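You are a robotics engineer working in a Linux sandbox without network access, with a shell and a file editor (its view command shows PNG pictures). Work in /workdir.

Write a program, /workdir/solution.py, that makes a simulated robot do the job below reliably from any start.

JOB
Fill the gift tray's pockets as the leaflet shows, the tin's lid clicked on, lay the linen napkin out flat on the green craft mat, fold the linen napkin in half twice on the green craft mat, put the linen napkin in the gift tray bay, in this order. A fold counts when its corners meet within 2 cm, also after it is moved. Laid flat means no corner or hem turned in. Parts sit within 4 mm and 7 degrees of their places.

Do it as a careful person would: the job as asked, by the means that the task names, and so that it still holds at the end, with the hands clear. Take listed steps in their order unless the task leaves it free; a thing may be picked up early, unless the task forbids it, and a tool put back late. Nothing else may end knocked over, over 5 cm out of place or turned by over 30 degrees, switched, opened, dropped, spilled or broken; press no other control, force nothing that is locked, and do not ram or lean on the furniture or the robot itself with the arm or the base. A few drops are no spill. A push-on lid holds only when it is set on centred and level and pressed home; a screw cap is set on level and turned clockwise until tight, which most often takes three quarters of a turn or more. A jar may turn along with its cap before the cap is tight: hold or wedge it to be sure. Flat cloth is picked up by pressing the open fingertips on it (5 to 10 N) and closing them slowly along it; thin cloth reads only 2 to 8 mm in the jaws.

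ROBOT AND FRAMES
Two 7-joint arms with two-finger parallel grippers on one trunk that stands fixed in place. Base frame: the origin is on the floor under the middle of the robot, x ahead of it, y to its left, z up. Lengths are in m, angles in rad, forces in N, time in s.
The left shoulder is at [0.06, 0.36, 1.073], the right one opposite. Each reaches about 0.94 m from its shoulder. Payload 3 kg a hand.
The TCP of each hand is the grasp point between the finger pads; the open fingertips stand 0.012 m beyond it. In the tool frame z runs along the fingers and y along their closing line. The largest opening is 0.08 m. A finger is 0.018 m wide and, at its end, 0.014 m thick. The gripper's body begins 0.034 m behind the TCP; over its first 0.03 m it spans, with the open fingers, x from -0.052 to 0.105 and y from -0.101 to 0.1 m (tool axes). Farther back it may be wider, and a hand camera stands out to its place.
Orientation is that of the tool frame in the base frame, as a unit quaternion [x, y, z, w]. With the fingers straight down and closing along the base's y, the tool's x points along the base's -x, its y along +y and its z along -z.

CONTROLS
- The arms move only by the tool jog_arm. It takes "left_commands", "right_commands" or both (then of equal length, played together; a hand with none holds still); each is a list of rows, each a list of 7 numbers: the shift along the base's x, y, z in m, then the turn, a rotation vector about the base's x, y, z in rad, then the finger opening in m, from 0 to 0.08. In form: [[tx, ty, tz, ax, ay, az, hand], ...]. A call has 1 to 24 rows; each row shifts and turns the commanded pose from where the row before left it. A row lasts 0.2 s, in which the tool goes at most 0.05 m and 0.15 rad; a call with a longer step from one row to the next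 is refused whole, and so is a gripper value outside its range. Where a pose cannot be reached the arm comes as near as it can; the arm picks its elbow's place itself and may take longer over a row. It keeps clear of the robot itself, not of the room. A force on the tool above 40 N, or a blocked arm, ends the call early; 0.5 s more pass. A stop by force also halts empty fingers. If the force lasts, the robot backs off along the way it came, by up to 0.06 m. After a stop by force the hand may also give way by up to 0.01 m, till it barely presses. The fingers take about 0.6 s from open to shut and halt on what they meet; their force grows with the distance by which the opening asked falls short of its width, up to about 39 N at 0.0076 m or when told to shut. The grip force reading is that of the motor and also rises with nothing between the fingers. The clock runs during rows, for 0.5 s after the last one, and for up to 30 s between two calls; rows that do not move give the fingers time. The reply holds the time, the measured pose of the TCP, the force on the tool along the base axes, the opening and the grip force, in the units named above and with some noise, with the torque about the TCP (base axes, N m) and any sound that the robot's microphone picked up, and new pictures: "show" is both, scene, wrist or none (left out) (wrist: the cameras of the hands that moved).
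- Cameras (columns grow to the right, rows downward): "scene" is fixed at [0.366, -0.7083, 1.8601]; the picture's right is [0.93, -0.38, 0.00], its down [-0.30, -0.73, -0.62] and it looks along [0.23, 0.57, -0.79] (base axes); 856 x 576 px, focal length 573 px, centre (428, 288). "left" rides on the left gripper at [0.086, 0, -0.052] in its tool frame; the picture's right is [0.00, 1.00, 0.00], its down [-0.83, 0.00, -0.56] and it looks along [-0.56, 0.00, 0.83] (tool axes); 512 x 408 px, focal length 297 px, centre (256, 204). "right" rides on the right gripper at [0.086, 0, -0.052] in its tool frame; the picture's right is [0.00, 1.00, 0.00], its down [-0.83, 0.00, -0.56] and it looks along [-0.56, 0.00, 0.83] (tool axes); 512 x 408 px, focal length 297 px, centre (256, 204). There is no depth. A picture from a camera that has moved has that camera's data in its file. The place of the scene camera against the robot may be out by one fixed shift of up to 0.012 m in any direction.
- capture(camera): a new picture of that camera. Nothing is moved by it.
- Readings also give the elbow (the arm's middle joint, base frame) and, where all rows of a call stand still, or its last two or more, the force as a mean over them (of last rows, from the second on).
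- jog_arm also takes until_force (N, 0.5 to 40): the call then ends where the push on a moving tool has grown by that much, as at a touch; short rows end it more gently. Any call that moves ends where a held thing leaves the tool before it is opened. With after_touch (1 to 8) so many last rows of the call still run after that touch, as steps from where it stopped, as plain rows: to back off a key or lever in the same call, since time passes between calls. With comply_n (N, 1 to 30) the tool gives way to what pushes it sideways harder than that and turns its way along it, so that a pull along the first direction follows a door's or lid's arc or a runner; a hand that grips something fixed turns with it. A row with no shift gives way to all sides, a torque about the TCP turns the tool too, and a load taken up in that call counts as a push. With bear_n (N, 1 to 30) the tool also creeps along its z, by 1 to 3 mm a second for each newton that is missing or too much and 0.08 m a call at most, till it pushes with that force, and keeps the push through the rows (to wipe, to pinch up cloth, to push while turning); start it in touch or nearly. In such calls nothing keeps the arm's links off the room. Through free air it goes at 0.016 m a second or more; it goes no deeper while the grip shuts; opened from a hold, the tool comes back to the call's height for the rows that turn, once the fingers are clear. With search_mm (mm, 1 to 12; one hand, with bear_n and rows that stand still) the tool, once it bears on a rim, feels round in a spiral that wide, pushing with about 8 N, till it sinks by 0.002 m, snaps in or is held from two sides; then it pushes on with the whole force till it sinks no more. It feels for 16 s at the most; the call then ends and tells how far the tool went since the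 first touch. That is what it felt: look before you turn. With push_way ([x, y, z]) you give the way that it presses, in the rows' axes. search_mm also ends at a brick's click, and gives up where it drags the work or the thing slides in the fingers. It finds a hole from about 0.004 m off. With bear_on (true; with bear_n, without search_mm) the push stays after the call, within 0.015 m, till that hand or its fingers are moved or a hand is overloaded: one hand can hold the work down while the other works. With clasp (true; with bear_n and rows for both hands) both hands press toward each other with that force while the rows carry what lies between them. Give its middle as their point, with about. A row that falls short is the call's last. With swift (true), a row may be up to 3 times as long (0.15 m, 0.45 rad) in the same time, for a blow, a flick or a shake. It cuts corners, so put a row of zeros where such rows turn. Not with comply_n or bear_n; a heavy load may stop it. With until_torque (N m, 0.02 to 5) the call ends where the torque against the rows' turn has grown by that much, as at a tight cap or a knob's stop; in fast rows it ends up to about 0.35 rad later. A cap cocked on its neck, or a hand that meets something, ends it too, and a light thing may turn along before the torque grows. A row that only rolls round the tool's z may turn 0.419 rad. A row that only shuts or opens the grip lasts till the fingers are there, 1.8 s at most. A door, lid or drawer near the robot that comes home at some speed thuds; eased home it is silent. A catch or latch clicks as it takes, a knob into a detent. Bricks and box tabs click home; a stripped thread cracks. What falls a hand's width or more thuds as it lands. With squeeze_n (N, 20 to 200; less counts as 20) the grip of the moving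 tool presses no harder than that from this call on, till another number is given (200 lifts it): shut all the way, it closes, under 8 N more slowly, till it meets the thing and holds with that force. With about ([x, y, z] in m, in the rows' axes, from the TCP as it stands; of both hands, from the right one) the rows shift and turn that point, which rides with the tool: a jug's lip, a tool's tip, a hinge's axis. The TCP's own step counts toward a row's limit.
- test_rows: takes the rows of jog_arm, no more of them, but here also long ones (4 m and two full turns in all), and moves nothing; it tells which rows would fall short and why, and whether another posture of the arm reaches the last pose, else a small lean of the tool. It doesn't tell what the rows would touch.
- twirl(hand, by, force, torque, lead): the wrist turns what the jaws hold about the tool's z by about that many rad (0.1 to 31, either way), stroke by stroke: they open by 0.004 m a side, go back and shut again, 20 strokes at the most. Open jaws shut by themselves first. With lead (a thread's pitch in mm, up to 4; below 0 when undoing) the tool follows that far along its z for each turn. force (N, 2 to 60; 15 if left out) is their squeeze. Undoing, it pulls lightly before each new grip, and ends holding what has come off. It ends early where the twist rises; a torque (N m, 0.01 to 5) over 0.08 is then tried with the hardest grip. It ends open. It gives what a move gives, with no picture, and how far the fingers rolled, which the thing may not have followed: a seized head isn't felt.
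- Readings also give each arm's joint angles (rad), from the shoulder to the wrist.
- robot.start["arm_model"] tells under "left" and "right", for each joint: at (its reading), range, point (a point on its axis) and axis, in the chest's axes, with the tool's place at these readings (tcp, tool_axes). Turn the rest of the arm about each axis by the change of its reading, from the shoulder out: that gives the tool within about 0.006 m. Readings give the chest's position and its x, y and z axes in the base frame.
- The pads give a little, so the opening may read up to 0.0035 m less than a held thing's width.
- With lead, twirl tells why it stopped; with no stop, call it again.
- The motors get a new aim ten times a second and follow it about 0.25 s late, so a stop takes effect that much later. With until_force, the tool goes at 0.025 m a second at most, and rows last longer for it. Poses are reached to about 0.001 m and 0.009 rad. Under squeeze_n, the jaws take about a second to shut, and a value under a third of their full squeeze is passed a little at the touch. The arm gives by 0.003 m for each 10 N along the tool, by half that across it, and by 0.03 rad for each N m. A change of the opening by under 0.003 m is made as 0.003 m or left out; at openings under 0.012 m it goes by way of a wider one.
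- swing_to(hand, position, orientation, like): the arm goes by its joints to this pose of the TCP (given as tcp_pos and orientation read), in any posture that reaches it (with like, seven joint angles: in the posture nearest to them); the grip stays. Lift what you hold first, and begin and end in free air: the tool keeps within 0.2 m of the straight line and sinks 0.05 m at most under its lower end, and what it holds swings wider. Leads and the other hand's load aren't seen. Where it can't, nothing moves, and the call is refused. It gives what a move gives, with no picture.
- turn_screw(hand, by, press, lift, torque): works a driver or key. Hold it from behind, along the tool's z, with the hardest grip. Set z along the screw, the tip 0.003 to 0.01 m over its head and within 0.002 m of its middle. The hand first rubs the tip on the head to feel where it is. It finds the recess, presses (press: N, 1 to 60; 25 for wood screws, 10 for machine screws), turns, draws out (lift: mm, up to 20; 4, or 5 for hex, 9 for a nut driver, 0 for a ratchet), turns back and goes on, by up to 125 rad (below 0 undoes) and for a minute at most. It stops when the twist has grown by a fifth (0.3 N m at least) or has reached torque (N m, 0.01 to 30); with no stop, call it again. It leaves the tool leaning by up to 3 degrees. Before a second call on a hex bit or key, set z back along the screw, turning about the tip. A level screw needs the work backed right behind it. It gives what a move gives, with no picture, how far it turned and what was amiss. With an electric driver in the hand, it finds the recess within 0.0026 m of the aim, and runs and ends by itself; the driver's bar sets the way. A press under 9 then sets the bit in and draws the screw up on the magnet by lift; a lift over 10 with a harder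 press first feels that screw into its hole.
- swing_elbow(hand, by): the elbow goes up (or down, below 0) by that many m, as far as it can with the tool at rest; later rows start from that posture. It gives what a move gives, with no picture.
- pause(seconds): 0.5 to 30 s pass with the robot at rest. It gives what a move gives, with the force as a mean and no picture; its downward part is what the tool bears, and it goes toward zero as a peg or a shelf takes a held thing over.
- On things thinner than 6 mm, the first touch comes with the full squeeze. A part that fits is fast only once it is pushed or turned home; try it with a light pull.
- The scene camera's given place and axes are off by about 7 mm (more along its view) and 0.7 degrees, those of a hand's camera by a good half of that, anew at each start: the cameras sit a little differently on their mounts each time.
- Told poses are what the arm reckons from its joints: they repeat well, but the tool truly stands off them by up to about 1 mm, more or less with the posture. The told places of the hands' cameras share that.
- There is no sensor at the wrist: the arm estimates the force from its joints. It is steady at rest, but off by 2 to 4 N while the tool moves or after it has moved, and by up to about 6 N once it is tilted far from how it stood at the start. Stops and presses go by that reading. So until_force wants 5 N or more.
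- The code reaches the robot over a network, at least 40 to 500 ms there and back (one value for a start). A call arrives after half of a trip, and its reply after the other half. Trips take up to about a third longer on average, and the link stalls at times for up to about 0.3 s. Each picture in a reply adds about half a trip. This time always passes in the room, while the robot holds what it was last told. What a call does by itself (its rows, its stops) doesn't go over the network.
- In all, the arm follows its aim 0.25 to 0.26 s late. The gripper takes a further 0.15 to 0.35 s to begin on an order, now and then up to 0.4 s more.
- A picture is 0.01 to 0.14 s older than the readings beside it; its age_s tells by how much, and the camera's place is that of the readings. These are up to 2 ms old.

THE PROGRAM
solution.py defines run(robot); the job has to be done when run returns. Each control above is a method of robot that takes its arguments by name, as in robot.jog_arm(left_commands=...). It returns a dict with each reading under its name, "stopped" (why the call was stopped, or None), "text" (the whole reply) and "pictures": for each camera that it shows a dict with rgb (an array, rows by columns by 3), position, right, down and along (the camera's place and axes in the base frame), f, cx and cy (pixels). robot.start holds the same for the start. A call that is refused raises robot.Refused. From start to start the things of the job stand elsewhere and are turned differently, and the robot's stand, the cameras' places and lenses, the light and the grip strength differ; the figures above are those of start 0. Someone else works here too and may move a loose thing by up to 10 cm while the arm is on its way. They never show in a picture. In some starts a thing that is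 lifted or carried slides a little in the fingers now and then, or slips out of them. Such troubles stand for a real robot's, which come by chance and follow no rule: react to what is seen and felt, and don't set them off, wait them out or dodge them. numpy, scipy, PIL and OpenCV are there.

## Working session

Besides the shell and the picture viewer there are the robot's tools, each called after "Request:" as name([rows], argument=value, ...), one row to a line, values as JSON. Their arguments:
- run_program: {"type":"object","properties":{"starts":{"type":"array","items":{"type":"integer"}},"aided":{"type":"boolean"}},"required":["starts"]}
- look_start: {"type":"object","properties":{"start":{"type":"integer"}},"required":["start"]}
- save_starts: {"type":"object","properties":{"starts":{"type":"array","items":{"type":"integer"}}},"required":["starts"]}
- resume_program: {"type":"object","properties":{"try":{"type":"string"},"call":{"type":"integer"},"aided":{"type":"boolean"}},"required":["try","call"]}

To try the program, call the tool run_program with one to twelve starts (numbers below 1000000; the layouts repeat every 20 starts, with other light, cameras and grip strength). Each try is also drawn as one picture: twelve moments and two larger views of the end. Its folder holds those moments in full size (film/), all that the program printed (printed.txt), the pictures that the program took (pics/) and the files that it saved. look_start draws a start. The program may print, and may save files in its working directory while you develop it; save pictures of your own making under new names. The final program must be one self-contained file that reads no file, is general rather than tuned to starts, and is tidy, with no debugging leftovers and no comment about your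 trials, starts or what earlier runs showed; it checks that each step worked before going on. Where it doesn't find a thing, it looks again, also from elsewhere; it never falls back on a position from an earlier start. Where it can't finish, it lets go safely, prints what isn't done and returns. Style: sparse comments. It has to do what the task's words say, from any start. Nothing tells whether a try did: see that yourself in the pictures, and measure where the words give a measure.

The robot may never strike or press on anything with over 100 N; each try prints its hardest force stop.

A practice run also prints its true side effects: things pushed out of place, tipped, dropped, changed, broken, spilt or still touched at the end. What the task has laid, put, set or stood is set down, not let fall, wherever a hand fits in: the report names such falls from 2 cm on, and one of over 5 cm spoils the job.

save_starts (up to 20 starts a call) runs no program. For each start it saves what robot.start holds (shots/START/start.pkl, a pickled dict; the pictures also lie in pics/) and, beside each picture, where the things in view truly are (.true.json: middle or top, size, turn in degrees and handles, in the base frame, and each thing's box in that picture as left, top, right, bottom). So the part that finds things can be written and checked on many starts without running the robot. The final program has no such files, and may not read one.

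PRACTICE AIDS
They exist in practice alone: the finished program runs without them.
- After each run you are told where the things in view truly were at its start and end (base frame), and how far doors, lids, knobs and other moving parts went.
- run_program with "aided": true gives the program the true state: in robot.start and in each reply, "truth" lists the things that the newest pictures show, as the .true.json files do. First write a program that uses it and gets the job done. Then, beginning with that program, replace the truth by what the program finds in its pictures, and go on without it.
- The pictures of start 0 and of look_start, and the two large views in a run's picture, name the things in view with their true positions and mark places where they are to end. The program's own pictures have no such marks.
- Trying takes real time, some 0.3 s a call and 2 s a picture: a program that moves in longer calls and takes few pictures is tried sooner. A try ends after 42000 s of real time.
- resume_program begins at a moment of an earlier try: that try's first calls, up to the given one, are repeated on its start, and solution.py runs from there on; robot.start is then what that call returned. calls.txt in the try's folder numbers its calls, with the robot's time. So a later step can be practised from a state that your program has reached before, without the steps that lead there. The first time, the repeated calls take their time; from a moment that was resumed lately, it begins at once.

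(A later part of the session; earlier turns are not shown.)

```bash
cd /workdir; cat src/cloth.py
```

```text
# ---------------------------------------------------------------- handling the napkin

TOUCH = MAT + TIPS
OTHER = {"left": "right", "right": "left"}
FLANK = {"left": 1, "right": -1}
FACING = {"left": np.radians(-90), "right": np.radians(107)}
SWEEP = {"left": np.radians([-125, -58]), "right": np.radians([85, 133])}
HIGHEST = {"left": 1.5, "right": 1.44}
LOWEST = {"left": 1.0, "right": 1.04}
RAISED = np.radians(34)


def aslant(way, pitch):
    """Fingers toward this bearing and this far above level, the camera on top."""
    return upright(way + np.pi, -SQUARE - pitch)


def stance(hand, xy, yaw, floor=MAT, lean=0.0):
    """The pose that presses both fingertips down at xy, or None where it is out of reach."""
    for lean in sorted(np.radians(np.arange(-31, 23)), key=lambda a: abs(a - lean)):
        ahead = TIPS * np.sin(lean) - 0.007 * np.clip(lean / 0.1, -1, 1)
        pos = at(xy - ahead * heading(yaw), floor - 0.0007 + TIPS * np.cos(lean) + 0.007 * abs(np.sin(lean)))
        if 0.26 < stretch(hand, pos, upright(yaw, lean)) < 0.694:
            return pos, upright(yaw, lean), lean
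    return None


class Pinch:
    """Where and how a hand pinches; slide is the way it goes while it shuts."""

    def __init__(self, hand, xy, yaw, opening, slide=(0, 0), floor=MAT, lean=0.0):
        self.hand, self.xy, self.yaw, self.opening = hand, np.asarray(xy, float), yaw, opening
        self.slide = np.asarray(slide, float)
        self.pose = stance(hand, self.xy, yaw, floor, lean)


def side_pinch(hand, xy, inward, bite, floor=MAT, lean=0.0):
    """Closes evenly along a side with the camera outside, a little askew where the arm reaches no other way."""
    yaw = easy_yaw(hand, xy, bearing(inward), 2 * np.pi)
    pinches = [Pinch(hand, xy, yaw + FLANK[hand] * skew, bite, floor=floor, lean=lean) for skew in np.arange(0, 0.5, 0.06)]
    return next((p for p in pinches if p.pose), pinches[0])


class Hold:
    """Cloth held by one hand or taut between both; its angle is the bearing from the right side to the left one."""

    def __init__(self, rig, width=None, lean=0.0, angle=None):
        span = (rig.pos("left") - rig.pos("right"))[:2]
        hands = HANDS if angle is None else HANDS[:1]
        self.angle, self.width = (bearing(span), width or norm(span)) if angle is None else (angle, 0.0)
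        self.lean = lean
        self.yaws = {h: rig.yaw(h) - self.angle for h in hands}

    def places(self, xy, angle, width=None):
        half = (width or self.width) / 2 * heading(angle)
        return {h: xy + FLANK[h] * half for h in self.yaws}

    def station(self, xy, heights, angle, width=None):
        station = {}
        for (hand, place), z in zip(self.places(xy, angle, width).items(), np.broadcast_to(heights, 2)):
            station[hand] = at(place, z), reaching(hand, at(place, z), upright(angle + self.yaws[hand], self.lean))
        return station

    def within_reach(self, xy, z, angle):
        for _ in range(40):
            place = self.places(xy, angle).get("right")
            if place is None or in_reach("right", at(place, z)):
                break
            xy = xy - 0.005 * heading(radial("right", place) * (z > 0.9))
        return xy


class Napkin:
    """The work on the napkin."""

    def __init__(self, rig, tray, brown):
        self.rig, self.tray, self.brown = rig, tray, brown
        self.mat, self.place, self.spot = None, None, None

    # ------------------------------------------------------------ looking

    def view_from(self, xy, height):
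        rig, xy, lean = self.rig, np.asarray(xy, float), np.radians(-20)
        yaw = float(np.clip(radial("left", xy), -0.3, 0.3))
        pos = viewpoint(at(xy - heading(yaw) * height * 0.15, MAT + height), yaw, lean)
        while stretch("left", pos, upright(yaw, lean)) > 0.68:
            pos, lean = pos - at(heading(radial("left", pos)) * 0.015, 0), lean + 0.03
        rig.travel(*rig.route("left", pos, yaw, lean, OPEN))
        rig.untwist("left")
        return rig.look("left")

    def find_mat(self):
        """Finds the mat, the napkin's place at the corner that both arms reach, and the spot where the napkin is hung."""
        views, guess = [], self.tray.world([0.12, 0.48])
        for _ in range(4):
            views.append(self.view_from(guess - [0.02, 0], 0.58))
            for mat in map(green_area, (views[-1:], views)):
                if mat is not None and mat.half.min() > 0.255:
                    self.mat, self.place = mat, Frame(mat.world(0.012 - mat.half), mat.yaw, (0, 0))
                    self.spot = np.array([0.48, np.clip(mat.centre[1] - 0.2, 0.12, 0.17)])
                    while norm(self.place.world([0, SIDE]) - SHOULDER["left"][:2]) < 0.29 or self.place.centre[0] < 0.33:
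                        self.place.centre = self.place.world([0.005, 0])
                    for _ in range(4):
                        if norm(self.place.world([SIDE / 2, 0.012]) - SHOULDER["right"][:2]) > 0.818:
                            self.place.centre = self.place.world([-0.004, -0.004])
                    log("mat", mat.centre, mat.yaw, mat.half, "origin", self.place.centre)  #DBG
                    return
            guess = np.array([0.6, 0.4]) if mat is None else mat.centre
        raise Trouble("the mat was not found")

    def outline(self, view, z):
        mask = napkin_pixels(view, self.mat, self.brown)
        shape = None if mask is None else Outline(view, mask, z)
        if shape is not None:  #DBG
            log("outline", round(shape.area / SIDE ** 2, 3), shape.centre)  #DBG
        return shape

    def survey(self, xy, height=0.44, z=MAT + 0.002):
        for guess, above in ((xy, height), (self.mat.centre, 0.56), (self.tray.world([0.2, 0.06]), 0.5), (self.tray.centre, 0.5)):
            shape = self.outline(self.view_from(guess, above), z)
            if shape is not None and (shape.seen.mean() < 0.98 or norm(shape.centre - guess) > 0.12):
                shape = self.outline(self.view_from(shape.centre, height + 0.03), z)
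            if shape is not None and shape.area > 0.004:
                return shape
        raise Trouble("the napkin was not found")

    def sight(self, hand, turn, z, top, depth):
        """What the hand's camera, at this height, sees of the hanging cloth from top down."""
        rot = aslant(FACING[hand] + 0.4 * turn, RAISED)
        pos = at(self.spot - 0.27 * heading(FACING[hand] + turn), z) - rot.apply(CAMERA_AT)
        self.move({hand: (at(pos, max(pos[2], LOWEST[hand])), rot, OPEN)}, {"rows": 1})
        return Screen(self.rig.look(hand), at(self.spot, top), depth)

    # ------------------------------------------------------------ moves

    def move(self, *stations, **options):
        stopped = self.rig.travel(*stations, **options)
        if stopped:
            raise Trouble(f"a move ended early: {stopped}")

    def lifted(self, hand, by, shift=(0, 0)):
        """The pose of a hand that rises from where it aims."""
        pos, rot = self.rig.aim[hand]
        return pos + at(shift, by), reaching(hand, pos + at(shift, by), rot)

    def park(self):
        """Takes the right hand out of the way, past the left one if need be."""
        rig = self.rig
        for _ in range(3):
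            pos = rig.pos("right")
            if not rig.travel({"right": (at(pos - [0, 0.03, 0], max(pos[2], 0.88)),)}, *rig.route("right", at([0.40, self.tray.centre[1] - 0.32], 1.02), 0.3, 0.0)):
                break
            rig.travel(*rig.route("left", at([0.5, rig.pos("left")[1] + 0.1], max(rig.pos("left")[2], 1.1)), 0.3))
            rig.untwist("left")
        rig.untwist("right")

    def hover(self, pinches, above=0.05):
        if any(p.pose is None for p in pinches):
            raise Trouble("the napkin is out of reach")
        wide = 0.04 * (len(pinches) > 1)
        for p in sorted(pinches, key=lambda p: p.hand):
            self.move(*self.rig.route(p.hand, p.pose[0] + [0, FLANK[p.hand] * wide, above + wide / 2], p.yaw, p.pose[2], p.opening))
        self.move(*({p.hand: (p.pose[0] + UP * z, p.pose[1]) for p in pinches} | {"pace": 0.03} for z in (0.04, 0.018)))
        self.rig.settle(*(p.hand for p in pinches))

    def pinch(self, *pinches, above=0.05, step=0.0065, lift=True):
        """Sets the fingertips down and closes them along the cloth, without a rest in between."""
        rig, rows = self.rig, {}
        self.hover(pinches, above)
        steps = int(max(p.opening for p in pinches) / step)
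        for p in pinches:
            down = np.r_[p.pose[0] - rig.pos(p.hand), (p.pose[1] * rig.rot(p.hand).inv()).as_rotvec()]
            openings = [*np.linspace(p.opening, 0.013, steps)[1:], 0.0, 0.0, 0.0]
            rows[p.hand] = [[*(down * t), p.opening] for t in (0.4, 0.3, 0.2, 0.1)] + [
                [*(p.slide / len(openings)), 0, 0, 0, 0.02 * (-1) ** i, o] for i, o in enumerate(openings)]
            rig.grip[p.hand] = 0.0
        rig.play(rows, squeeze_n=200)
        for p in pinches: rig.look(p.hand)  #DBG
        if not lift: return  #DBG
        rig.travel({p.hand: (rig.pos(p.hand) + UP * 0.025,) for p in pinches} | {"pace": 0.013})
        self.check(*(p.hand for p in pinches))

    def holds(self, hand):
        return self.rig.grip[hand] < 0.01 and self.rig.width(hand) >= 0.0011

    def check(self, *hands):
        for hand in hands:
            if not self.holds(hand):
                raise Trouble(f"the {hand} hand holds no cloth")

    def drop(self, *hands):
        self.rig.travel({h: (None, None, 0.04) for h in hands}, {h: self.lifted(h, 0.08) for h in hands})

    def abandon(self):
        """Sets down on the mat whatever the hands still hold, and takes them clear."""
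        rig = self.rig
        holders = sorted(filter(self.holds, HANDS), key=lambda h: rig.pos(h)[2])
        if max(rig.pos(h)[2] for h in holders or HANDS) < TOUCH + 0.05:
            holders = []
        for hand in HANDS:
            if hand not in holders[-1:]:
                pos = rig.pos(hand)
                aside = at(pos[:2] + [0, FLANK[hand] * 0.12 * (pos[2] > 0.95)], max(pos[2], 0.95))
                rig.travel({hand: (None, None, 0.05)}, {hand: (aside, reaching(hand, aside, rig.rot(hand)))})
        if "right" not in holders[-1:]:
            self.park()
        if "left" not in holders[-1:]:
            rig.travel(*rig.route("left", at(self.place.world([0.2, 0.42]), 1.15), 0.0))
        for hand in holders[-1:]:
            xy = self.place.world([0.1, 0.08] if hand == "right" else [0.2, 0.2])
            for place, z in ((rig.pos(hand), 1.25), (xy + [0.06, 0], 1.2), (xy, TOUCH + 0.03)):
                rig.travel(*rig.route(hand, at(place, z), radial(hand, place)), pace=0.035)
            self.drop(hand)
            self.park()

    def glide(self, hold, xy, z, angle):
        """Carries the hold gently, rising first."""
        now = np.array([self.rig.pos(h) for h in hold.yaws])
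        span = now[0] - now[-1]
        start = np.r_[now.mean(0)[:2], hold.angle, norm(span[:2]), now[0, 2], now[-1, 2]]
        way = np.r_[xy, angle, hold.width, z, z] - start
        n = 4 + int(max(norm(way[:2]) + abs(way[2]) * hold.width / 2, abs(way[2]) * 0.35, abs(way[4])) / 0.03)
        stations = []
        for t in np.arange(1, n + 1) / n:
            s = start + way * np.repeat([0.5 - 0.5 * np.cos(np.pi * t), np.sin(SQUARE * t)], (4, 2))
            stations.append(hold.station(s[:2], s[4:], s[2], s[3]))
        self.move(*stations, {"rows": 3})
        self.rig.settle(*hold.yaws)
        hold.angle = angle
        self.check(*hold.yaws)

    def draw(self, hold, origin, way, angle, path, pace=0.035):
        """Lifts the cloth clear, then draws it along a path of distances from the origin and heights."""
        places = self.mat.local([origin + way * d for d, _ in path])
        places[:, 0] = np.minimum(places[:, 0], self.mat.half[0] - 0.06)
        path = [(hold.within_reach(xy, TOUCH + z, angle), TOUCH + z, angle) for xy, (_, z) in zip(self.mat.world(places), path)]
        self.glide(hold, *path[0])
        self.rig.look("left")  #DBG
        self.move(*(hold.station(*p) for p in path[1:]), pace=pace)
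        self.check(*hold.yaws)

    def shove(self, xy, yaw, path, floor):
        """The left fingertips press on the cloth and take it along a path of places and turns."""
        yaw = easy_yaw("left", xy, yaw, turn=path[-1][1])
        path = [(xy, 0.0)] + path
        presses = [Pinch("left", place, yaw + turn, OPEN, floor=floor) for place, turn in path]
        if any(p.pose is None for p in presses):
            raise Trouble("the napkin is out of reach")
        self.hover(presses[:1])
        stations = [{"left": b.pose[:2], "rows": int(max(norm(b.xy - a.xy) / 0.018, abs(b.yaw - a.yaw) / 0.12)) + 1} for a, b in zip(presses, presses[1:])]
        self.rig.travel({"left": presses[0].pose[:2], "pace": 0.005}, *stations, {"left": (presses[-1].pose[0] + UP * 0.06,), "pace": 0.025})

    # ------------------------------------------------------------ opening it out in the air

    def grab(self, shape, heaped):
        """The left hand takes the napkin, a heap by its top and anything else by a pinch, and hangs it up."""
        rig, core = self.rig, shape.core(0.04)
        beyond = np.abs(norm(core - SHOULDER["left"][:2], axis=1) - 0.59) - 0.23
        xy = core[np.argmin(norm(core - (shape.centre if heaped else [0.45, 0.6]), axis=1) + 10 * np.maximum(beyond, 0))]
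        floor = MAT + 0.003 * self.tray.holds(xy) + 0.001 * np.clip(SIDE ** 2 / shape.area - 1, 0, 4)
        pinch = Pinch("left", xy, radial("left", xy), 0.06, floor=floor)
        if heaped and pinch.pose:
            self.move(*rig.route("left", pinch.pose[0] + UP * 0.1, pinch.yaw, pinch.pose[2], 0.04))
            for height in (0.04, 0.02):
                if not self.holds("left"):
                    self.move({"left": (None, None, 0.04)}, {"left": (pinch.pose[0] + UP * height,), "pace": 0.015}, {"left": (None, None, 0.0)}, squeeze_n=200)
        if not self.holds("left"):
            self.pinch(pinch, above=0.08)
        self.move(*rig.route("left", at(xy + 0.1 * (self.spot - xy), 1.0), pinch.yaw), pace=0.035)
        self.move(*rig.route("left", at(xy + 0.6 * (self.spot - xy), 1.25), 0.3), pace=0.035)
        self.move(*rig.route("left", at(self.spot, HIGHEST["left"]), SQUARE, np.radians(-60)), pace=0.035)

    def take(self, hand, point, way, opening):
        """Closes the raised fingers on a point of the hanging cloth; backs off again if they stay empty."""
        way = np.clip(FACING[hand] + wrap(way - FACING[hand], np.pi), *SWEEP[hand])
        back = -at(heading(way), 0.25)
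        self.move({hand: (point + 0.08 * back, aslant(way, RAISED), opening)}, {hand: (point + 0.04 * back,), "pace": 0.025},
                  {hand: (point,), "pace": 0.014})
        self.rig.look(hand)  #DBG
        self.move({hand: (None, None, 0.0)}, squeeze_n=200)
        self.rig.look(hand); dbg_take(self.rig, hand, way)  #DBG
        if not self.holds(hand):
            self.move({hand: (None, None, opening)}, {hand: (point + 0.12 * back * [1, 1, 0],)})
        return self.holds(hand)

    def level(self, middle, apart, rots):
        """Swings both hands about each other till they are level, never farther apart than the cloth allows."""
        rig = self.rig
        start, span = (rig.pos("left") + rig.pos("right")) / 2, rig.pos("left") - rig.pos("right")
        swing = Rot.align_vectors([[0, 1, 0]], [span])[0].as_rotvec()
        turns = {h: (rots[h] * rig.rot(h).inv()).as_rotvec() for h in HANDS}
        stations = []
        for t in np.arange(1, 9) / 8:
            half = Rot.from_rotvec(swing * t).apply(span) * (1 + t * (apart / norm(span) - 1)) / 2
            stations.append({h: (start + t * (middle - start) + FLANK[h] * half, Rot.from_rotvec(turns[h] * t) * rig.rot(h)) for h in HANDS})
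        self.move(*stations, pace=0.03)

    def hand_over(self, hand):
        """The hand takes the lowest tip of what the other one holds, which then lets go."""
        rig, holder = self.rig, OTHER[hand]
        top = at(self.spot, HIGHEST[holder])
        tag("tip " + hand)  #DBG
        if rig.rot(hand).apply(UP)[2] < -0.85:
            self.move(*rig.route(hand, at(self.spot + [0, FLANK[hand] * 0.36], 1.12), FACING[hand] + FLANK[hand] * (np.pi - 0.2), -0.35, OPEN))
        for attempt in range(4):
            self.move({holder: (top, aslant(FACING[holder] - attempt % 2 * (0.4 if hand == "right" else 0.28), np.radians(-30)))}, pace=0.025)
            self.check(holder)
            for drop in (0.36, 0.22):
                screens = [self.sight(hand, 0, top[2] - drop, top[2] - 0.04, 0.48)]
                if low := screens[0].lowest():
                    screens += [self.sight(hand, aside, min(low[0][2], 1.32), low[0][2] + 0.14, 0.2) for aside in (-0.42, 0.42)]
                    break
            found = hanging_tip(screens)
            dbg_tip(rig, holder, found)  #DBG
            if found is None or norm(found[0][:2] - self.spot) > 0.16 or not 0.11 < top[2] - found[0][2] < 0.485:
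                raise Trouble("no tip of the napkin hangs free")
            if self.take(hand, found[0] + UP * (V["depth"] + 0.005 * (hand == "right") + 0.009 * attempt), found[1], V["open"]):
                break
        self.check(hand)
        self.level(at(self.spot, 1.33), np.clip(norm(rig.pos("left") - rig.pos("right")), 0.12, 0.22), {h: aslant(FACING[h], np.radians(-50)) for h in HANDS})
        self.check(hand)
        self.move({holder: (None, None, 0.05)}, {holder: (at(self.spot + [0, FLANK[holder] * 0.24], 1.3),)})

    def second_corner(self):
        """The right hand takes the higher of the two corners that hang beside the left hand's. Tells the yaw that untwists the hem."""
        rig, top = self.rig, at(self.spot, 1.41)
        tag("B")  #DBG
        self.move(*rig.route("left", top, 1.5, 0.0), pace=0.025)
        yaws, misses = list(np.radians([-65, -130, -195, 5, 70])), 0
        for _ in range(8):
            if not yaws or misses > 1:
                break
            yaw = yaws.pop(0)
            self.move(*rig.route("left", top, yaw, 0.0), {"rows": 8})
            self.check("left")
            found = outer_corner([self.sight("right", turn, top[2] - drop, top[2] - 0.19, 0.18) for turn, drop in ((0, 0.22), (-0.42, 0.32), (0.42, 0.32))])
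            dbg_corner(rig, yaw, found)  #DBG
            if found is None or not 0.23 < top[2] - found[0][2] < 0.303:
                continue
            tip, hem, side = found
            inward = bearing(top - tip)
            way = bearing(hem) + np.clip(wrap(inward - bearing(hem)), -0.6, 0.6)
            turn = wrap(FACING["right"] - side * 0.3 - way)
            way = np.clip(FACING["right"] + wrap(way - FACING["right"]), *SWEEP["right"])
            if abs(wrap(way - bearing(hem))) > 0.9 or abs(wrap(way - inward)) > 1.15:
                yaws.insert(0, np.clip(wrap(yaw + turn + 1.2) - 1.2, -3.9, 1.5))
            elif self.take("right", tip + (V["depthB"] + 0.006 * misses) * unit(hem + unit(top - tip)), way, V["open2"]):
                wound = wrap(side * (yaw - inward) - 2.6) + 2.6
                log("WOUND", side, np.degrees(wound))  #DBG
                return SQUARE + 2 * np.pi * round((yaw - side * wound - inward) / (2 * np.pi))
            else:
                yaws.insert(0, yaw)
                misses += 1
        return None

    def unfurl(self):
        """Ends with the napkin hanging open from two neighbouring corners."""
        rig = self.rig
        for _ in range(V["swaps"]):
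            self.hand_over("right")
            self.hand_over("left")
            yaw = self.second_corner() if rig.width("left") < 0.0045 else None
            if yaw is not None:
                break
            self.move(*rig.route("left", at(self.spot, 1.41), 1.5, 0.0))
        else:
            raise Trouble("no second corner came free")
        tag("lay")  #DBG
        yaw = float(np.clip(yaw, radial("left", self.place.world([0, SIDE])) - 3.45, 1.5))
        log("untwist", np.degrees(yaw)); print("u%d" % np.degrees(yaw), end=" ")  #DBG
        self.move(*rig.route("left", rig.pos("left") - UP * 0.02, yaw, 0.0))
        yaws, lean = {"left": yaw, "right": radial("right", self.place.centre) - 1.96}, np.radians(-15)
        self.level(at(self.spot + [0, 0.03], 1.2), 0.29, {h: upright(yaws[h], lean) for h in HANDS})
        self.check(*HANDS)
        hold = Hold(rig, SIDE - 1.5 * V["depth"] - 0.004, lean)
        hold.yaws = {h: yaws[h] - SQUARE for h in HANDS}
        return hold

    def lay(self, hold):
        """Draws the napkin out on the mat toward the robot."""
        self.draw(hold, self.place.world([0.026, SIDE / 2]), -heading(self.mat.yaw), self.mat.yaw + SQUARE - 0.04,
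                  [(-0.41, 0.365), (-0.345, 0.29), (-0.16, 0.135), (-0.035, 0.045), (0, 0.026)])
        self.rig.look("left"); self.rig.look("right")  #DBG
        self.drop(*HANDS)
        self.park()

    def is_flat(self, shape, slack=1.0):
        quad = shape.quadrangle()
        sides = norm(quad - np.roll(quad, 1, 0), axis=1)
        skew = norm(quad[1] - quad[3]) - norm(quad[0] - quad[2])
        dent, blunt = shape.flaws(quad)
        log("flat?", sides, "skew %.4f dent %.4f blunt %.4f area %.3f" % (skew, dent, blunt, shape.area / SIDE ** 2), self.place.local(quad).ravel())  #DBG
        return (sides.min() > SIDE - 0.016 and dent < 0.009 and blunt < 0.012 and abs(skew) < 0.01 * slack and self.mat.holds(quad, -0.003).all()
                and side_pinch("right", quad[:2].mean(0) + [0, 0.018], quad[3] - quad[0], 0.06).pose is not None)

    def smooth(self, shape):
        """Both hands press on opposite corners and draw them apart to where they belong."""
        tag("S")  #DBG
        ends = dict(zip(("right", "left"), shape.quadrangle()[[0, 2]]))
        line, diagonal = unit(ends["left"] - ends["right"]), heading(self.mat.yaw + np.pi / 4)
        presses, goals = [], {}
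        for hand, corner in ends.items():
            inset = next((d for d in np.arange(0.036, 0.1, 0.004) if shape.covers(corner - FLANK[hand] * line * d) > 0.02), 0.1)
            presses.append(Pinch(hand, corner - FLANK[hand] * line * inset, bearing(line), 0.012))
            goal = self.place.world([0.002, 0.002]) + diagonal * (inset if hand == "right" else V["diag"] - inset)
            goals[hand] = stance(hand, goal, bearing(diagonal), lean=presses[-1].pose[2] if presses[-1].pose else 0.0)
        if None in goals.values():
            raise Trouble("the napkin is out of reach")
        self.hover(presses, 0.04)
        self.move({p.hand: p.pose[:2] for p in presses} | {"pace": 0.005}, {h: goal[:2] for h, goal in goals.items()} | {"pace": 0.008, "rows": 5},
                  {h: (goal[0] + UP * 0.06,) for h, goal in goals.items()} | {"pace": 0.02})
        self.park()

    def flatten(self, shape, heaped):
        for _ in range(V["rounds"]):
            if time.time() - _T0 > V["wall"]: break  #DBG
            try:
                tag("grab")  #DBG
                self.grab(shape, heaped)
                self.lay(self.unfurl())
                heaped = False
                for attempt in range(4):
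                    tag("o")  #DBG
                    shape = self.survey(self.place.world([0.17, 0.19]))
                    status()  #DBG
                    if shape.area < 0.75 * SIDE ** 2 or shape.quadrangle() is None:
                        break
                    if self.is_flat(shape, 1 + 0.3 * attempt):
                        return shape
                    if attempt < 3:
                        self.smooth(shape)
            except Trouble as trouble:
                log("TROUBLE", trouble); print("!" + TAG[0], str(trouble)[-18:] if "early" not in str(trouble) else str(trouble)[20:70], end="; ")  #DBG
                self.abandon()
                tag("o")  #DBG
                shape = self.survey(self.place.world([0.17, 0.19]))
                heaped = not heaped and shape.area < 0.3 * SIDE ** 2
        raise Trouble("the napkin could not be laid flat")

    # ------------------------------------------------------------ folding

    def drape(self, hold, crease, way, angle, bite, thick):
        """Lays the doubled cloth down behind its crease and lets the crease tip over."""
        rig, hang = self.rig, (SIDE - bite) / 2
        self.draw(hold, crease - way * bite / 2, way, angle,
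                  [(-hang - 0.05, hang + 0.03), (-hang - 0.005, hang - 0.02), (-0.075, 0.075), (-0.025, 0.03), (0, thick + 0.004)], 0.03)
        rig.look("left")  #DBG
        rig.travel({h: (rig.aim[h][0] + at(way * 0.012, 0.002), None, 0.03) for h in hold.yaws} | {"rows": 4})
        rig.travel({h: self.lifted(h, 0.012, way * 0.04) for h in hold.yaws} | {"pace": 0.015},
                   {h: self.lifted(h, 0.1, way * 0.04) for h in hold.yaws})

    def first_fold(self, shape):
        """Both hands lift the napkin by the middles of its side hems."""
        tag("F1")  #DBG
        quad = shape.quadrangle()
        ends = {"right": quad[:2].mean(0), "left": quad[2:].mean(0)}
        line = unit(ends["left"] - ends["right"])
        self.pinch(*(side_pinch(h, ends[h] - FLANK[h] * line * V["in1"], -FLANK[h] * line, V["b1"]) for h in HANDS[::-1]), above=0.04)
        crease = self.place.world([max(0.04, 0.42 - self.place.centre[0]), 0.18])
        self.drape(Hold(self.rig), crease, -heading(self.mat.yaw), self.mat.yaw + SQUARE, V["b1"], 0.003)
        self.park()
        tag("o1")  #DBG
        return self.survey(crease + [0.085, 0], 0.38, MAT + 0.003)

    def turn_strip(self, shape):
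        """Turns the strip on the mat till it points at the robot, its crease to the right."""
        tag("R")  #DBG
        quad = shape.quadrangle()
        angle = bearing(quad[2:].mean(0) - quad[:2].mean(0)) - SQUARE
        turn, end = wrap(self.mat.yaw + SQUARE - angle), np.array([0.17, 0.135])
        while end[1] > 0.088 and norm(self.place.world(end - [0, 0.068]) - SHOULDER["right"][:2]) > 0.77:
            end[1] -= 0.005
        self.shove(quad.mean(0), angle, [(self.place.world([0.185, 0.19]), 0.3 * turn), (self.place.world([0.185, 0.17]), 0.7 * turn),
                                         (self.place.world(end), turn)], MAT)
        tag("o1b")  #DBG
        return self.survey(self.place.world(end), 0.38, MAT + 0.003)

    def strip_pinches(self, shape):
        quad, bite = shape.quadrangle(), V["b2"]
        line, middle = across(unit(quad[1:3].mean(0) - quad[[0, 3]].mean(0))), quad.mean(0)
        half = line @ (quad[2:].mean(0) - middle) - V["in2"]
        lean = float(np.arcsin(max(0.264 - 2 * half, 0) / 0.38))
        return [side_pinch(h, middle + FLANK[h] * half * line, -FLANK[h] * line, bite, MAT + 0.0037 - V["press"], lean) for h in HANDS[::-1]], lean

    def second_fold(self, shape):
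        """Both hands, leaning apart, lift the strip by the middles of its long sides."""
        tag("F2")  #DBG
        bite, way = V["b2"], -heading(self.mat.yaw)
        pinches, lean = self.strip_pinches(shape)
        self.pinch(*pinches, above=0.04, step=V["step"])
        crease = self.place.world([max(0.06, 0.42 - self.place.centre[0]), max(self.place.local(shape.centre)[1], 0.1)])
        self.drape(Hold(self.rig, lean=lean), crease, way, self.mat.yaw + SQUARE, bite, 0.006)
        self.park()
        tag("o2")  #DBG
        return self.survey(crease - way * 0.085, 0.28, MAT + 0.005)

    def line_up(self, shape, way):
        """Slides the packet to where it can be drawn along this way into the bay."""
        tag("U")  #DBG
        quad, goal = shape.quadrangle(), self.tray.world(BAY) - way * (0.335 if V["t"] != "edge" else 0.26)
        ahead = quad[1:3].mean(0) - quad[[0, 3]].mean(0)
        turn, lead = wrap(self.tray.yaw - bearing(ahead)), 0.025 * (V["t"] != "edge")
        self.shove(quad.mean(0) + lead * unit(ahead), bearing(ahead), [(quad.mean(0) + t * (goal - quad.mean(0)) + lead * heading(self.tray.yaw), t * turn) for t in (0.4, 0.7, 1)], MAT + 0.002)
        tag("o2b")  #DBG
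        return self.survey(goal, 0.28, MAT + 0.005)

    def stow(self, shape, way):
        """Takes the packet by its closed corner and draws it over the rim into the bay."""
        tag("T")  #DBG
        rig, quad, inner = self.rig, shape.quadrangle(), V["inner"]
        front = quad[0] if V["t"] != "edge" else quad[:2].mean(0)
        if V["t"] == "pleat":
            xy = front - way * 0.045
            pinch, held = Pinch("left", xy, easy_yaw("left", xy, bearing(way)), 0.04, floor=MAT + 0.002), 0.045
        else:
            opening = inner + 0.012
            xy = front + way * (opening / 2 - inner)
            pinch, held = Pinch("left", xy, bearing(way) + SQUARE, opening, -way * (opening - 0.008) / 2, MAT + 0.002), inner - 0.01
        self.pinch(pinch, above=0.06)
        log("T width", rig.width("left"))  #DBG
        start, end = rig.pos("left")[:2], self.tray.world(BAY) + way * (norm(front - quad.mean(0)) - held + V["over"])
        rot = upright(pinch.yaw)
        self.move({"left": (at(start + way * 0.02, V["lift"]), rot)}, {"left": (at((start + end) / 2, V["lift"]),)}, pace=0.015)
        rig.look("left")  #DBG
        self.move({"left": (at(end - way * 0.04, V["lift"]),)}, {"left": (at(end, RIM + TIPS + 0.004),)}, pace=0.015)
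        rig.look("left")  #DBG
        rig.travel({"left": (None, None, 0.04), "rows": 4})
        rig.travel({"left": (at(end + way * 0.015, 0.8),), "pace": 0.01}, {"left": (at(end + way * 0.015, 0.88),)})
        tag("o3")  #DBG
        return self.survey(self.tray.world(BAY), 0.3, MAT + 0.008)
```

```bash
cd /workdir; cat src/core.py src/see_cloth.py
```

```text
"""Packs the gift tray, then lays out, folds and stows the napkin."""
import itertools

import cv2
import numpy as np
from scipy import ndimage
from scipy.optimize import least_squares
from scipy.spatial.transform import Rotation as Rot

HANDS = ("left", "right")
BENCH = 0.74
TIPS = 0.012
OPEN = 0.08
SQUARE = np.pi / 2
DOWN = Rot.from_quat([0, 1, 0, 0])
UP = np.array([0.0, 0.0, 1.0])
CAMERA_AT = np.array([0.086, 0.0, -0.052])
SHOULDER = {"left": np.array([0.06, 0.36, 1.073]), "right": np.array([0.06, -0.36, 1.073])}
norm = np.linalg.norm


class Trouble(Exception):
    """A step did not work."""


# ---------------------------------------------------------------- geometry

def unit(v):
    v = np.asarray(v, float)
    return v / max(norm(v), 1e-12)


def heading(angle):
    return np.array([np.cos(angle), np.sin(angle)])


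def bearing(v):
    return float(np.arctan2(v[1], v[0]))


def across(v):
    return np.array([-v[1], v[0]])


def wrap(angle, period=2 * np.pi):
    return (angle + period / 2) % period - period / 2


def at(xy, z):
    return np.array([xy[0], xy[1], z], float)


def upright(yaw=0.0, lean=0.0):
    """Fingers down, the camera behind the heading yaw, fingertips swung ahead by lean."""
    return Rot.from_euler("z", yaw) * Rot.from_euler("y", -lean) * DOWN


def radial(hand, xy):
    return bearing(np.asarray(xy)[:2] - SHOULDER[hand][:2])


def stretch(hand, pos, rot):
    """Distance from the shoulder to the wrist."""
    z = rot.apply(UP)
    v = np.asarray(pos) - 0.207 * z - SHOULDER[hand]
    axial = v @ z
    return float(np.hypot(axial, norm(v - axial * z) - 0.088))


def wrist_room(hand, xy, yaw):
    """Angle left to the nearer stop of the last joint; yaw is not wrapped."""
    turn = (yaw - radial(hand, xy)) * (1 if hand == "left" else -1)
    return min(2.07 - turn, turn + 3.64)


def reaching(hand, pos, wanted):
    """The orientation nearest to the wanted one that the arm reaches comfortably."""
    side = at(across(heading(radial(hand, pos))), 0.0)
    tried = []
    for lean in sorted(np.radians(np.arange(-30, 76, 2)), key=abs):
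        tried.append(Rot.from_rotvec(-lean * side) * wanted)
        if 0.27 <= stretch(hand, pos, tried[-1]) <= 0.69:
            return tried[-1]
    return min(tried, key=lambda rot: abs(stretch(hand, pos, rot) - 0.5))


def in_reach(hand, pos):
    return stretch(hand, pos, reaching(hand, pos, DOWN)) <= 0.692


def easy_yaw(hand, xy, yaw, period=np.pi, turn=0.0):
    """The equivalent yaw that suits the wrist best, also after a further turn."""
    return min((yaw + k * period for k in range(-4, 5)), key=lambda y: abs(y + turn / 2 - radial(hand, xy))
               + 30 * max(0.0, 0.3 - min(wrist_room(hand, xy, y), wrist_room(hand, xy, y + turn))))


class View:
    """A picture with the pose of its camera."""

    def __init__(self, picture, mount=None, opening=OPEN):
        self.rgb = np.asarray(picture["rgb"])
        self.light = np.log(cv2.GaussianBlur(self.rgb.astype(np.float32), (0, 0), 0.7) + 4)
        self.told = np.array(picture["position"], float), Rot.from_matrix(
            np.array([picture["right"], picture["down"], picture["along"]], float).T).as_matrix()
        self.f, self.centre = picture["f"], np.array([picture["cx"], picture["cy"]]) - 0.5
        self.size = self.rgb.shape[1::-1]
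        self.opening, self.clear = opening, self.unhidden(opening)
        self.correct(np.zeros(6) if mount is None else mount)

    def unhidden(self, opening):
        """One where neither the hand's own fingers nor the picture's border are near."""
        mask = np.zeros(self.size[::-1], np.uint8)
        mask[3:-3, 3:-3] = 1
        axes = np.array([[0, 1, 0], [-0.829, 0, -0.559], [-0.559, 0, 0.829]])
        for side in (-1, 1):
            box = np.array([[x, side * (opening / 2 + y), z] for x in (-0.013, 0.013) for y, z in
                            ((-0.002, 0.014), (0.018, 0.014), (-0.002, -0.034), (0.036, -0.034))])
            q = (box - CAMERA_AT) @ axes.T
            cv2.fillConvexPoly(mask, cv2.convexHull(np.int32(q[:, :2] / q[:, 2:] * self.f + self.centre)), 0)
        return np.float32(mask)

    def correct(self, mount):
        pos, axes = self.told
        self.pos = pos + axes @ mount[:3]
        self.axes = axes @ Rot.from_rotvec(mount[3:]).as_matrix()

    def project(self, points):
        q = (np.asarray(points, float) - self.pos) @ self.axes
        return q[..., :2] / np.maximum(q[..., 2:], 1e-4) * self.f + self.centre

    def ray(self, pixels):
        q = (np.asarray(pixels, float) - self.centre) / self.f
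        return np.concatenate([q, np.ones_like(q[..., :1])], -1) @ self.axes.T

    def on_plane(self, pixels, z):
        d = self.ray(pixels)
        return self.pos + d * (z - self.pos[2]) / np.minimum(d[..., 2:], -1e-6)

    def sample(self, image, pixels):
        p = np.asarray(pixels, np.float32)
        grid = p.reshape(-1, p.shape[-2], 2)
        out = cv2.remap(image, grid[..., 0], grid[..., 1], cv2.INTER_LINEAR, borderValue=0)
        return out.reshape(p.shape[:-1] + image.shape[2:])


class Chart:
    """A level raster over the bench: columns run along x, rows along y."""

    def __init__(self, middle, half, step):
        self.step = step
        self.origin = np.asarray(middle, float)[:2] - half
        n = np.round(2 * np.broadcast_to(half, 2) / step).astype(int) + 1
        self.xy = self.origin + step * np.stack(np.meshgrid(np.arange(n[0]), np.arange(n[1])), -1)

    def draw(self, view, image, z):
        points = np.concatenate([self.xy, np.full(self.xy.shape[:2] + (1,), z)], -1)
        return view.sample(image, view.project(points))

    def world(self, cells):
        return self.origin + self.step * np.asarray(cells, float)

    def cell(self, xy):
        return (np.asarray(xy, float) - self.origin) / self.step


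# ---------------------------------------------------------------- the robot

class Rig:
    """Both arms, moved through absolute poses."""

    def __init__(self, robot):
        self.robot = robot
        self.state = dict(robot.start)
        self.grip = {h: OPEN for h in HANDS}
        self.mount = {h: np.zeros(6) for h in HANDS}
        self.heard = ""
        dbg_init(self)  #DBG
        self.aim = {h: (self.pos(h), self.rot(h)) for h in HANDS}

    def call(self, control, **arguments):
        reply = getattr(self.robot, control)(**arguments)
        self.state.update(reply)
        self.heard += "".join(line for line in reply["text"].lower().splitlines() if "sound" in line or "heard" in line)
        dbg_call(self, control, arguments, reply)  #DBG
        return reply

    def pos(self, hand):
        return np.array(self.state[hand + "_tcp_pos"], float)

    def rot(self, hand):
        return Rot.from_quat(self.state[hand + "_orientation"])

    def force(self, hand):
        return np.array(self.state[hand + "_contact_force"], float)

    def width(self, hand):
        return float(self.state[hand + "_grip_width"])

    def joints(self, hand):
        return np.array(self.state[hand + "_joint angles"], float)

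    def yaw(self, hand):
        """The hand's yaw, unwrapped the way its last joint stands."""
        y = self.rot(hand).apply([0, 1, 0])
        rough = radial(hand, self.pos(hand)) + self.joints(hand)[6] * (1 if hand == "left" else -1)
        return rough + wrap(bearing(y) - np.pi / 2 - rough)

    def look(self, hand):
        return View(self.call("capture", camera=hand)["pictures"][hand], self.mount[hand], self.width(hand))

    def play(self, rows, **options):
        """Sends rows in as many calls as needed; returns why they stopped, or None."""
        for first in range(0, len(next(iter(rows.values()))), 24):
            batch = {h: np.array(r[first:first + 24], float) for h, r in rows.items()}
            stopped = self.call("jog_arm", **{h + "_commands": r.tolist() for h, r in batch.items()}, **options)["stopped"]
            for h, r in batch.items():
                pos, rot = self.aim[h]
                for row in r:
                    pos, rot = pos + row[:3], Rot.from_rotvec(row[3:6]) * rot
                self.aim[h] = pos, rot
                if not stopped and (norm(pos - self.pos(h)) > 0.014 or (rot * self.rot(h).inv()).magnitude() > 0.12):
                    stopped = "fell short"
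                    log("FELL SHORT", h, pos)  #DBG
            if stopped:
                self.aim.update({h: (self.pos(h), self.rot(h)) for h in rows})
                return stopped
        return None

    def settle(self, *hands):
        """At rest in free air, the measured pose is the commanded one."""
        self.aim.update({h: (self.pos(h), self.rot(h)) for h in hands})

    def travel(self, *stations, pace=0.048, **options):
        """Each station maps hands to (position, orientation, opening); None keeps a value."""
        hands = [h for h in HANDS if any(h in s for s in stations)]
        now = dict(self.aim)
        rows = {h: [] for h in hands}
        for station in stations:
            steps = {}
            for h in hands:
                pos, rot, grip = (*station.get(h, ()), None, None, None)[:3]
                pos = now[h][0] if pos is None else np.asarray(pos, float)
                rot = now[h][1] if rot is None else rot
                if grip is not None:
                    self.grip[h] = float(np.clip(grip, 0.0, OPEN))
                steps[h] = np.r_[pos - now[h][0], (rot * now[h][1].inv()).as_rotvec()]
                now[h] = pos, rot
            need = max(max(norm(s[:3]) / station.get("pace", pace), norm(s[3:]) / 0.145) for s in steps.values())
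            n = max(int(np.ceil(need)), station.get("rows", 1))
            for h in hands:
                rows[h] += [np.r_[steps[h] / n, self.grip[h]]] * n
        return self.play(rows, **options)

    def route(self, hand, pos, yaw, lean=None, grip=None):
        """Stations of a straight move in which the wrist turns the way its joint allows."""
        start, pos, yaw0 = self.pos(hand), np.asarray(pos, float), self.yaw(hand)
        goal = reaching(hand, pos, upright(yaw)) if lean is None else upright(yaw, lean)
        tilt0 = (upright(yaw0).inv() * self.rot(hand)).as_rotvec()
        tilt1 = (upright(yaw).inv() * goal).as_rotvec()
        n = int(np.ceil(abs(yaw - yaw0) / 1.4)) or 1
        return [{hand: (start + t * (pos - start),
                        upright(yaw0 + t * (yaw - yaw0)) * Rot.from_rotvec(tilt0 + t * (tilt1 - tilt0)), grip)}
                for t in np.arange(1, n + 1) / n]

    def untwist(self, hand):
        """High above the bench, brings the arm back to its plain posture if it has left it."""
        q = self.joints(hand)
        if self.pos(hand)[2] > 1.0 and max(abs(q[2]), abs(q[4]) / 1.5) > 0.7:
            try:
                self.call("swing_to", hand=hand, position=self.aim[hand][0].tolist(), orientation=self.aim[hand][1].as_quat().tolist(),
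                          like=[radial(hand, self.pos(hand)) * (-1 if hand == "left" else 1), 0.0, 0.0, q[3], 0.0, q[5], q[6]])
            except self.robot.Refused as e:
                log("REFUSED", e)  #DBG
                return
            self.settle(hand)

    def go(self, hand, pos=None, rot=None, grip=None, **options):
        return self.travel({hand: (pos, rot, grip)}, **options)


def viewpoint(camera, yaw, lean):
    """Where the TCP is when the hand's camera is at this place."""
    return np.asarray(camera, float) - upright(yaw, lean).apply(CAMERA_AT)


# ---------------------------------------------------------------- seeing the mat and the napkin

MAT = 0.742
SIDE = 0.335


def redness(rgb):
    light = np.log(cv2.GaussianBlur(rgb.astype(np.float32), (0, 0), 0.8) + 4)
    return light[..., 0] - light[..., 1]


def grown(mask, by):
    return cv2.dilate(mask.astype(np.uint8), cv2.getStructuringElement(cv2.MORPH_ELLIPSE, (2 * by + 1,) * 2)) > 0


def biggest(mask, weight=None):
    labels, count = ndimage.label(mask)
    if not count:
        return mask
    return labels == 1 + np.argmax(ndimage.sum(mask if weight is None else weight, labels, range(1, count + 1)))


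class Frame:
    """A level rectangle: local x points away from the robot, local y to its left."""

    def __init__(self, centre, yaw, half):
        self.centre, self.yaw, self.half = np.asarray(centre, float), yaw, np.asarray(half, float)
        self.axes = np.array([heading(yaw), across(heading(yaw))])

    def local(self, xy):
        return (np.asarray(xy, float)[..., :2] - self.centre) @ self.axes.T

    def world(self, xy):
        return self.centre + np.asarray(xy, float) @ self.axes

    def holds(self, xy, margin=0.0):
        return np.all(np.abs(self.local(xy)) <= self.half - margin, axis=-1)


def enclosing(points):
    """The smallest Frame round the points."""
    yaw = wrap(np.radians(cv2.minAreaRect(np.float32(points) * 1000)[2]), np.pi / 2)
    turned = Frame((0, 0), yaw, (0, 0))
    low, high = turned.local(points).min(0), turned.local(points).max(0)
    return Frame(turned.world((low + high) / 2), yaw, (high - low) / 2)


def green_area(views):
    chart = Chart((0.7, 0.3), np.array([0.55, 0.75]), 0.003)
    green = sum(chart.draw(v, np.float32((redness(v.rgb) < -0.17) & (v.rgb[..., 1] > 0.97 * v.rgb[..., 2])), MAT) for v in views)
    green = biggest(ndimage.binary_opening(green > 0.5, iterations=2))
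    return enclosing(chart.xy[green]) if green.sum() > 1000 else None


def napkin_pixels(view, mat, brown):
    red = redness(view.rgb)
    sure = ndimage.binary_opening(red > brown + 0.18, iterations=1)
    if sure.sum() < 150:
        return None
    level = np.median(red[biggest(sure)])
    sure = ndimage.binary_opening(red > level - 0.17, iterations=1)
    grid = np.stack(np.meshgrid(np.arange(view.size[0]), np.arange(view.size[1])), -1)
    over_mat = mat.holds(view.on_plane(grid, MAT), 0.012)
    mask = sure | (over_mat & (red > level - 0.55)) | (grown(sure, 2) & (red > level - 0.28))
    return ndimage.binary_fill_holes(biggest(mask, sure))


class Outline:
    """The napkin's outline on a level plane, in steps of 2 mm."""
    STEP = 0.002

    def __init__(self, view, mask, z):
        contour = max(cv2.findContours(cv2.resize(mask.astype(np.uint8), None, fx=2, fy=2, interpolation=cv2.INTER_NEAREST),
                                       cv2.RETR_EXTERNAL, cv2.CHAIN_APPROX_NONE)[0], key=len)[:, 0]
        cut = grown(view.clear < 1, 2)[contour[:, 1] // 2, contour[:, 0] // 2]
        pixels = ndimage.gaussian_filter1d((contour - 0.5) / 2, 2.0, axis=0, mode="wrap")
        points = view.on_plane(pixels, z)[:, :2]
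        away = norm(points - view.pos[:2], axis=1)
        points = view.pos[:2] + (points - view.pos[:2]) * np.minimum(1, 0.9 / away)[:, None]
        path = np.r_[0, np.cumsum(norm(np.diff(points, axis=0), axis=1))]
        marks = np.arange(0, path[-1], self.STEP)
        self.points = np.stack([np.interp(marks, path, points[:, i]) for i in (0, 1)], 1)
        self.seen = np.interp(marks, path, 1.0 * (cut | (away > 0.9))) < 0.01
        moments = cv2.moments(np.float32(self.points * 1000))
        self.area = moments["m00"] / 1e6
        self.centre = np.array([moments["m10"], moments["m01"]]) / max(moments["m00"], 1) / 1000

    def covers(self, xy):
        """Distance inside the outline."""
        return cv2.pointPolygonTest(np.float32(self.points * 1000), tuple(float(c) * 1000 for c in xy[:2]), True) / 1000

    def core(self, depth):
        """The places that lie this far inside the outline, or as far as any does."""
        places = Chart(self.centre, 0.2, 0.008).xy.reshape(-1, 2)
        depths = np.array([self.covers(xy) for xy in places])
        return places[depths >= min(depth, depths.max())]

    def flaws(self, quad):
        """How far the outline strays from the quadrangle's sides, and how far it stays from its corners."""
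        dents = [cv2.pointPolygonTest(np.float32(quad * 1000), tuple(map(float, p * 1000)), True) for p in self.points]
        return np.abs(dents).max() / 1000, norm(self.points - quad[:, None], axis=2).min(1).max()

    def quadrangle(self):
        """The four corners of a roughly rectangular outline: near right, far right, far left, near left."""
        box = enclosing(self.points)
        local, lines = box.local(self.points), []
        for axis, side in ((1, -1), (0, 1), (1, 1), (0, -1)):
            points = self.points[(np.abs(local[:, 1 - axis]) < 0.85 * box.half[1 - axis]) & (side * local[:, axis] > box.half[axis] - 0.035)]
            if len(points) < 20:
                return None
            vx, vy, x, y = cv2.fitLine(np.float32(points * 1000), cv2.DIST_L1, 0, 0.01, 0.001).ravel()
            lines.append(np.cross([x / 1000, y / 1000, 1], [vx, vy, 0]))
        crossings = np.cross(np.roll(lines, 1, 0), lines)
        return crossings[:, :2] / crossings[:, 2:]
```

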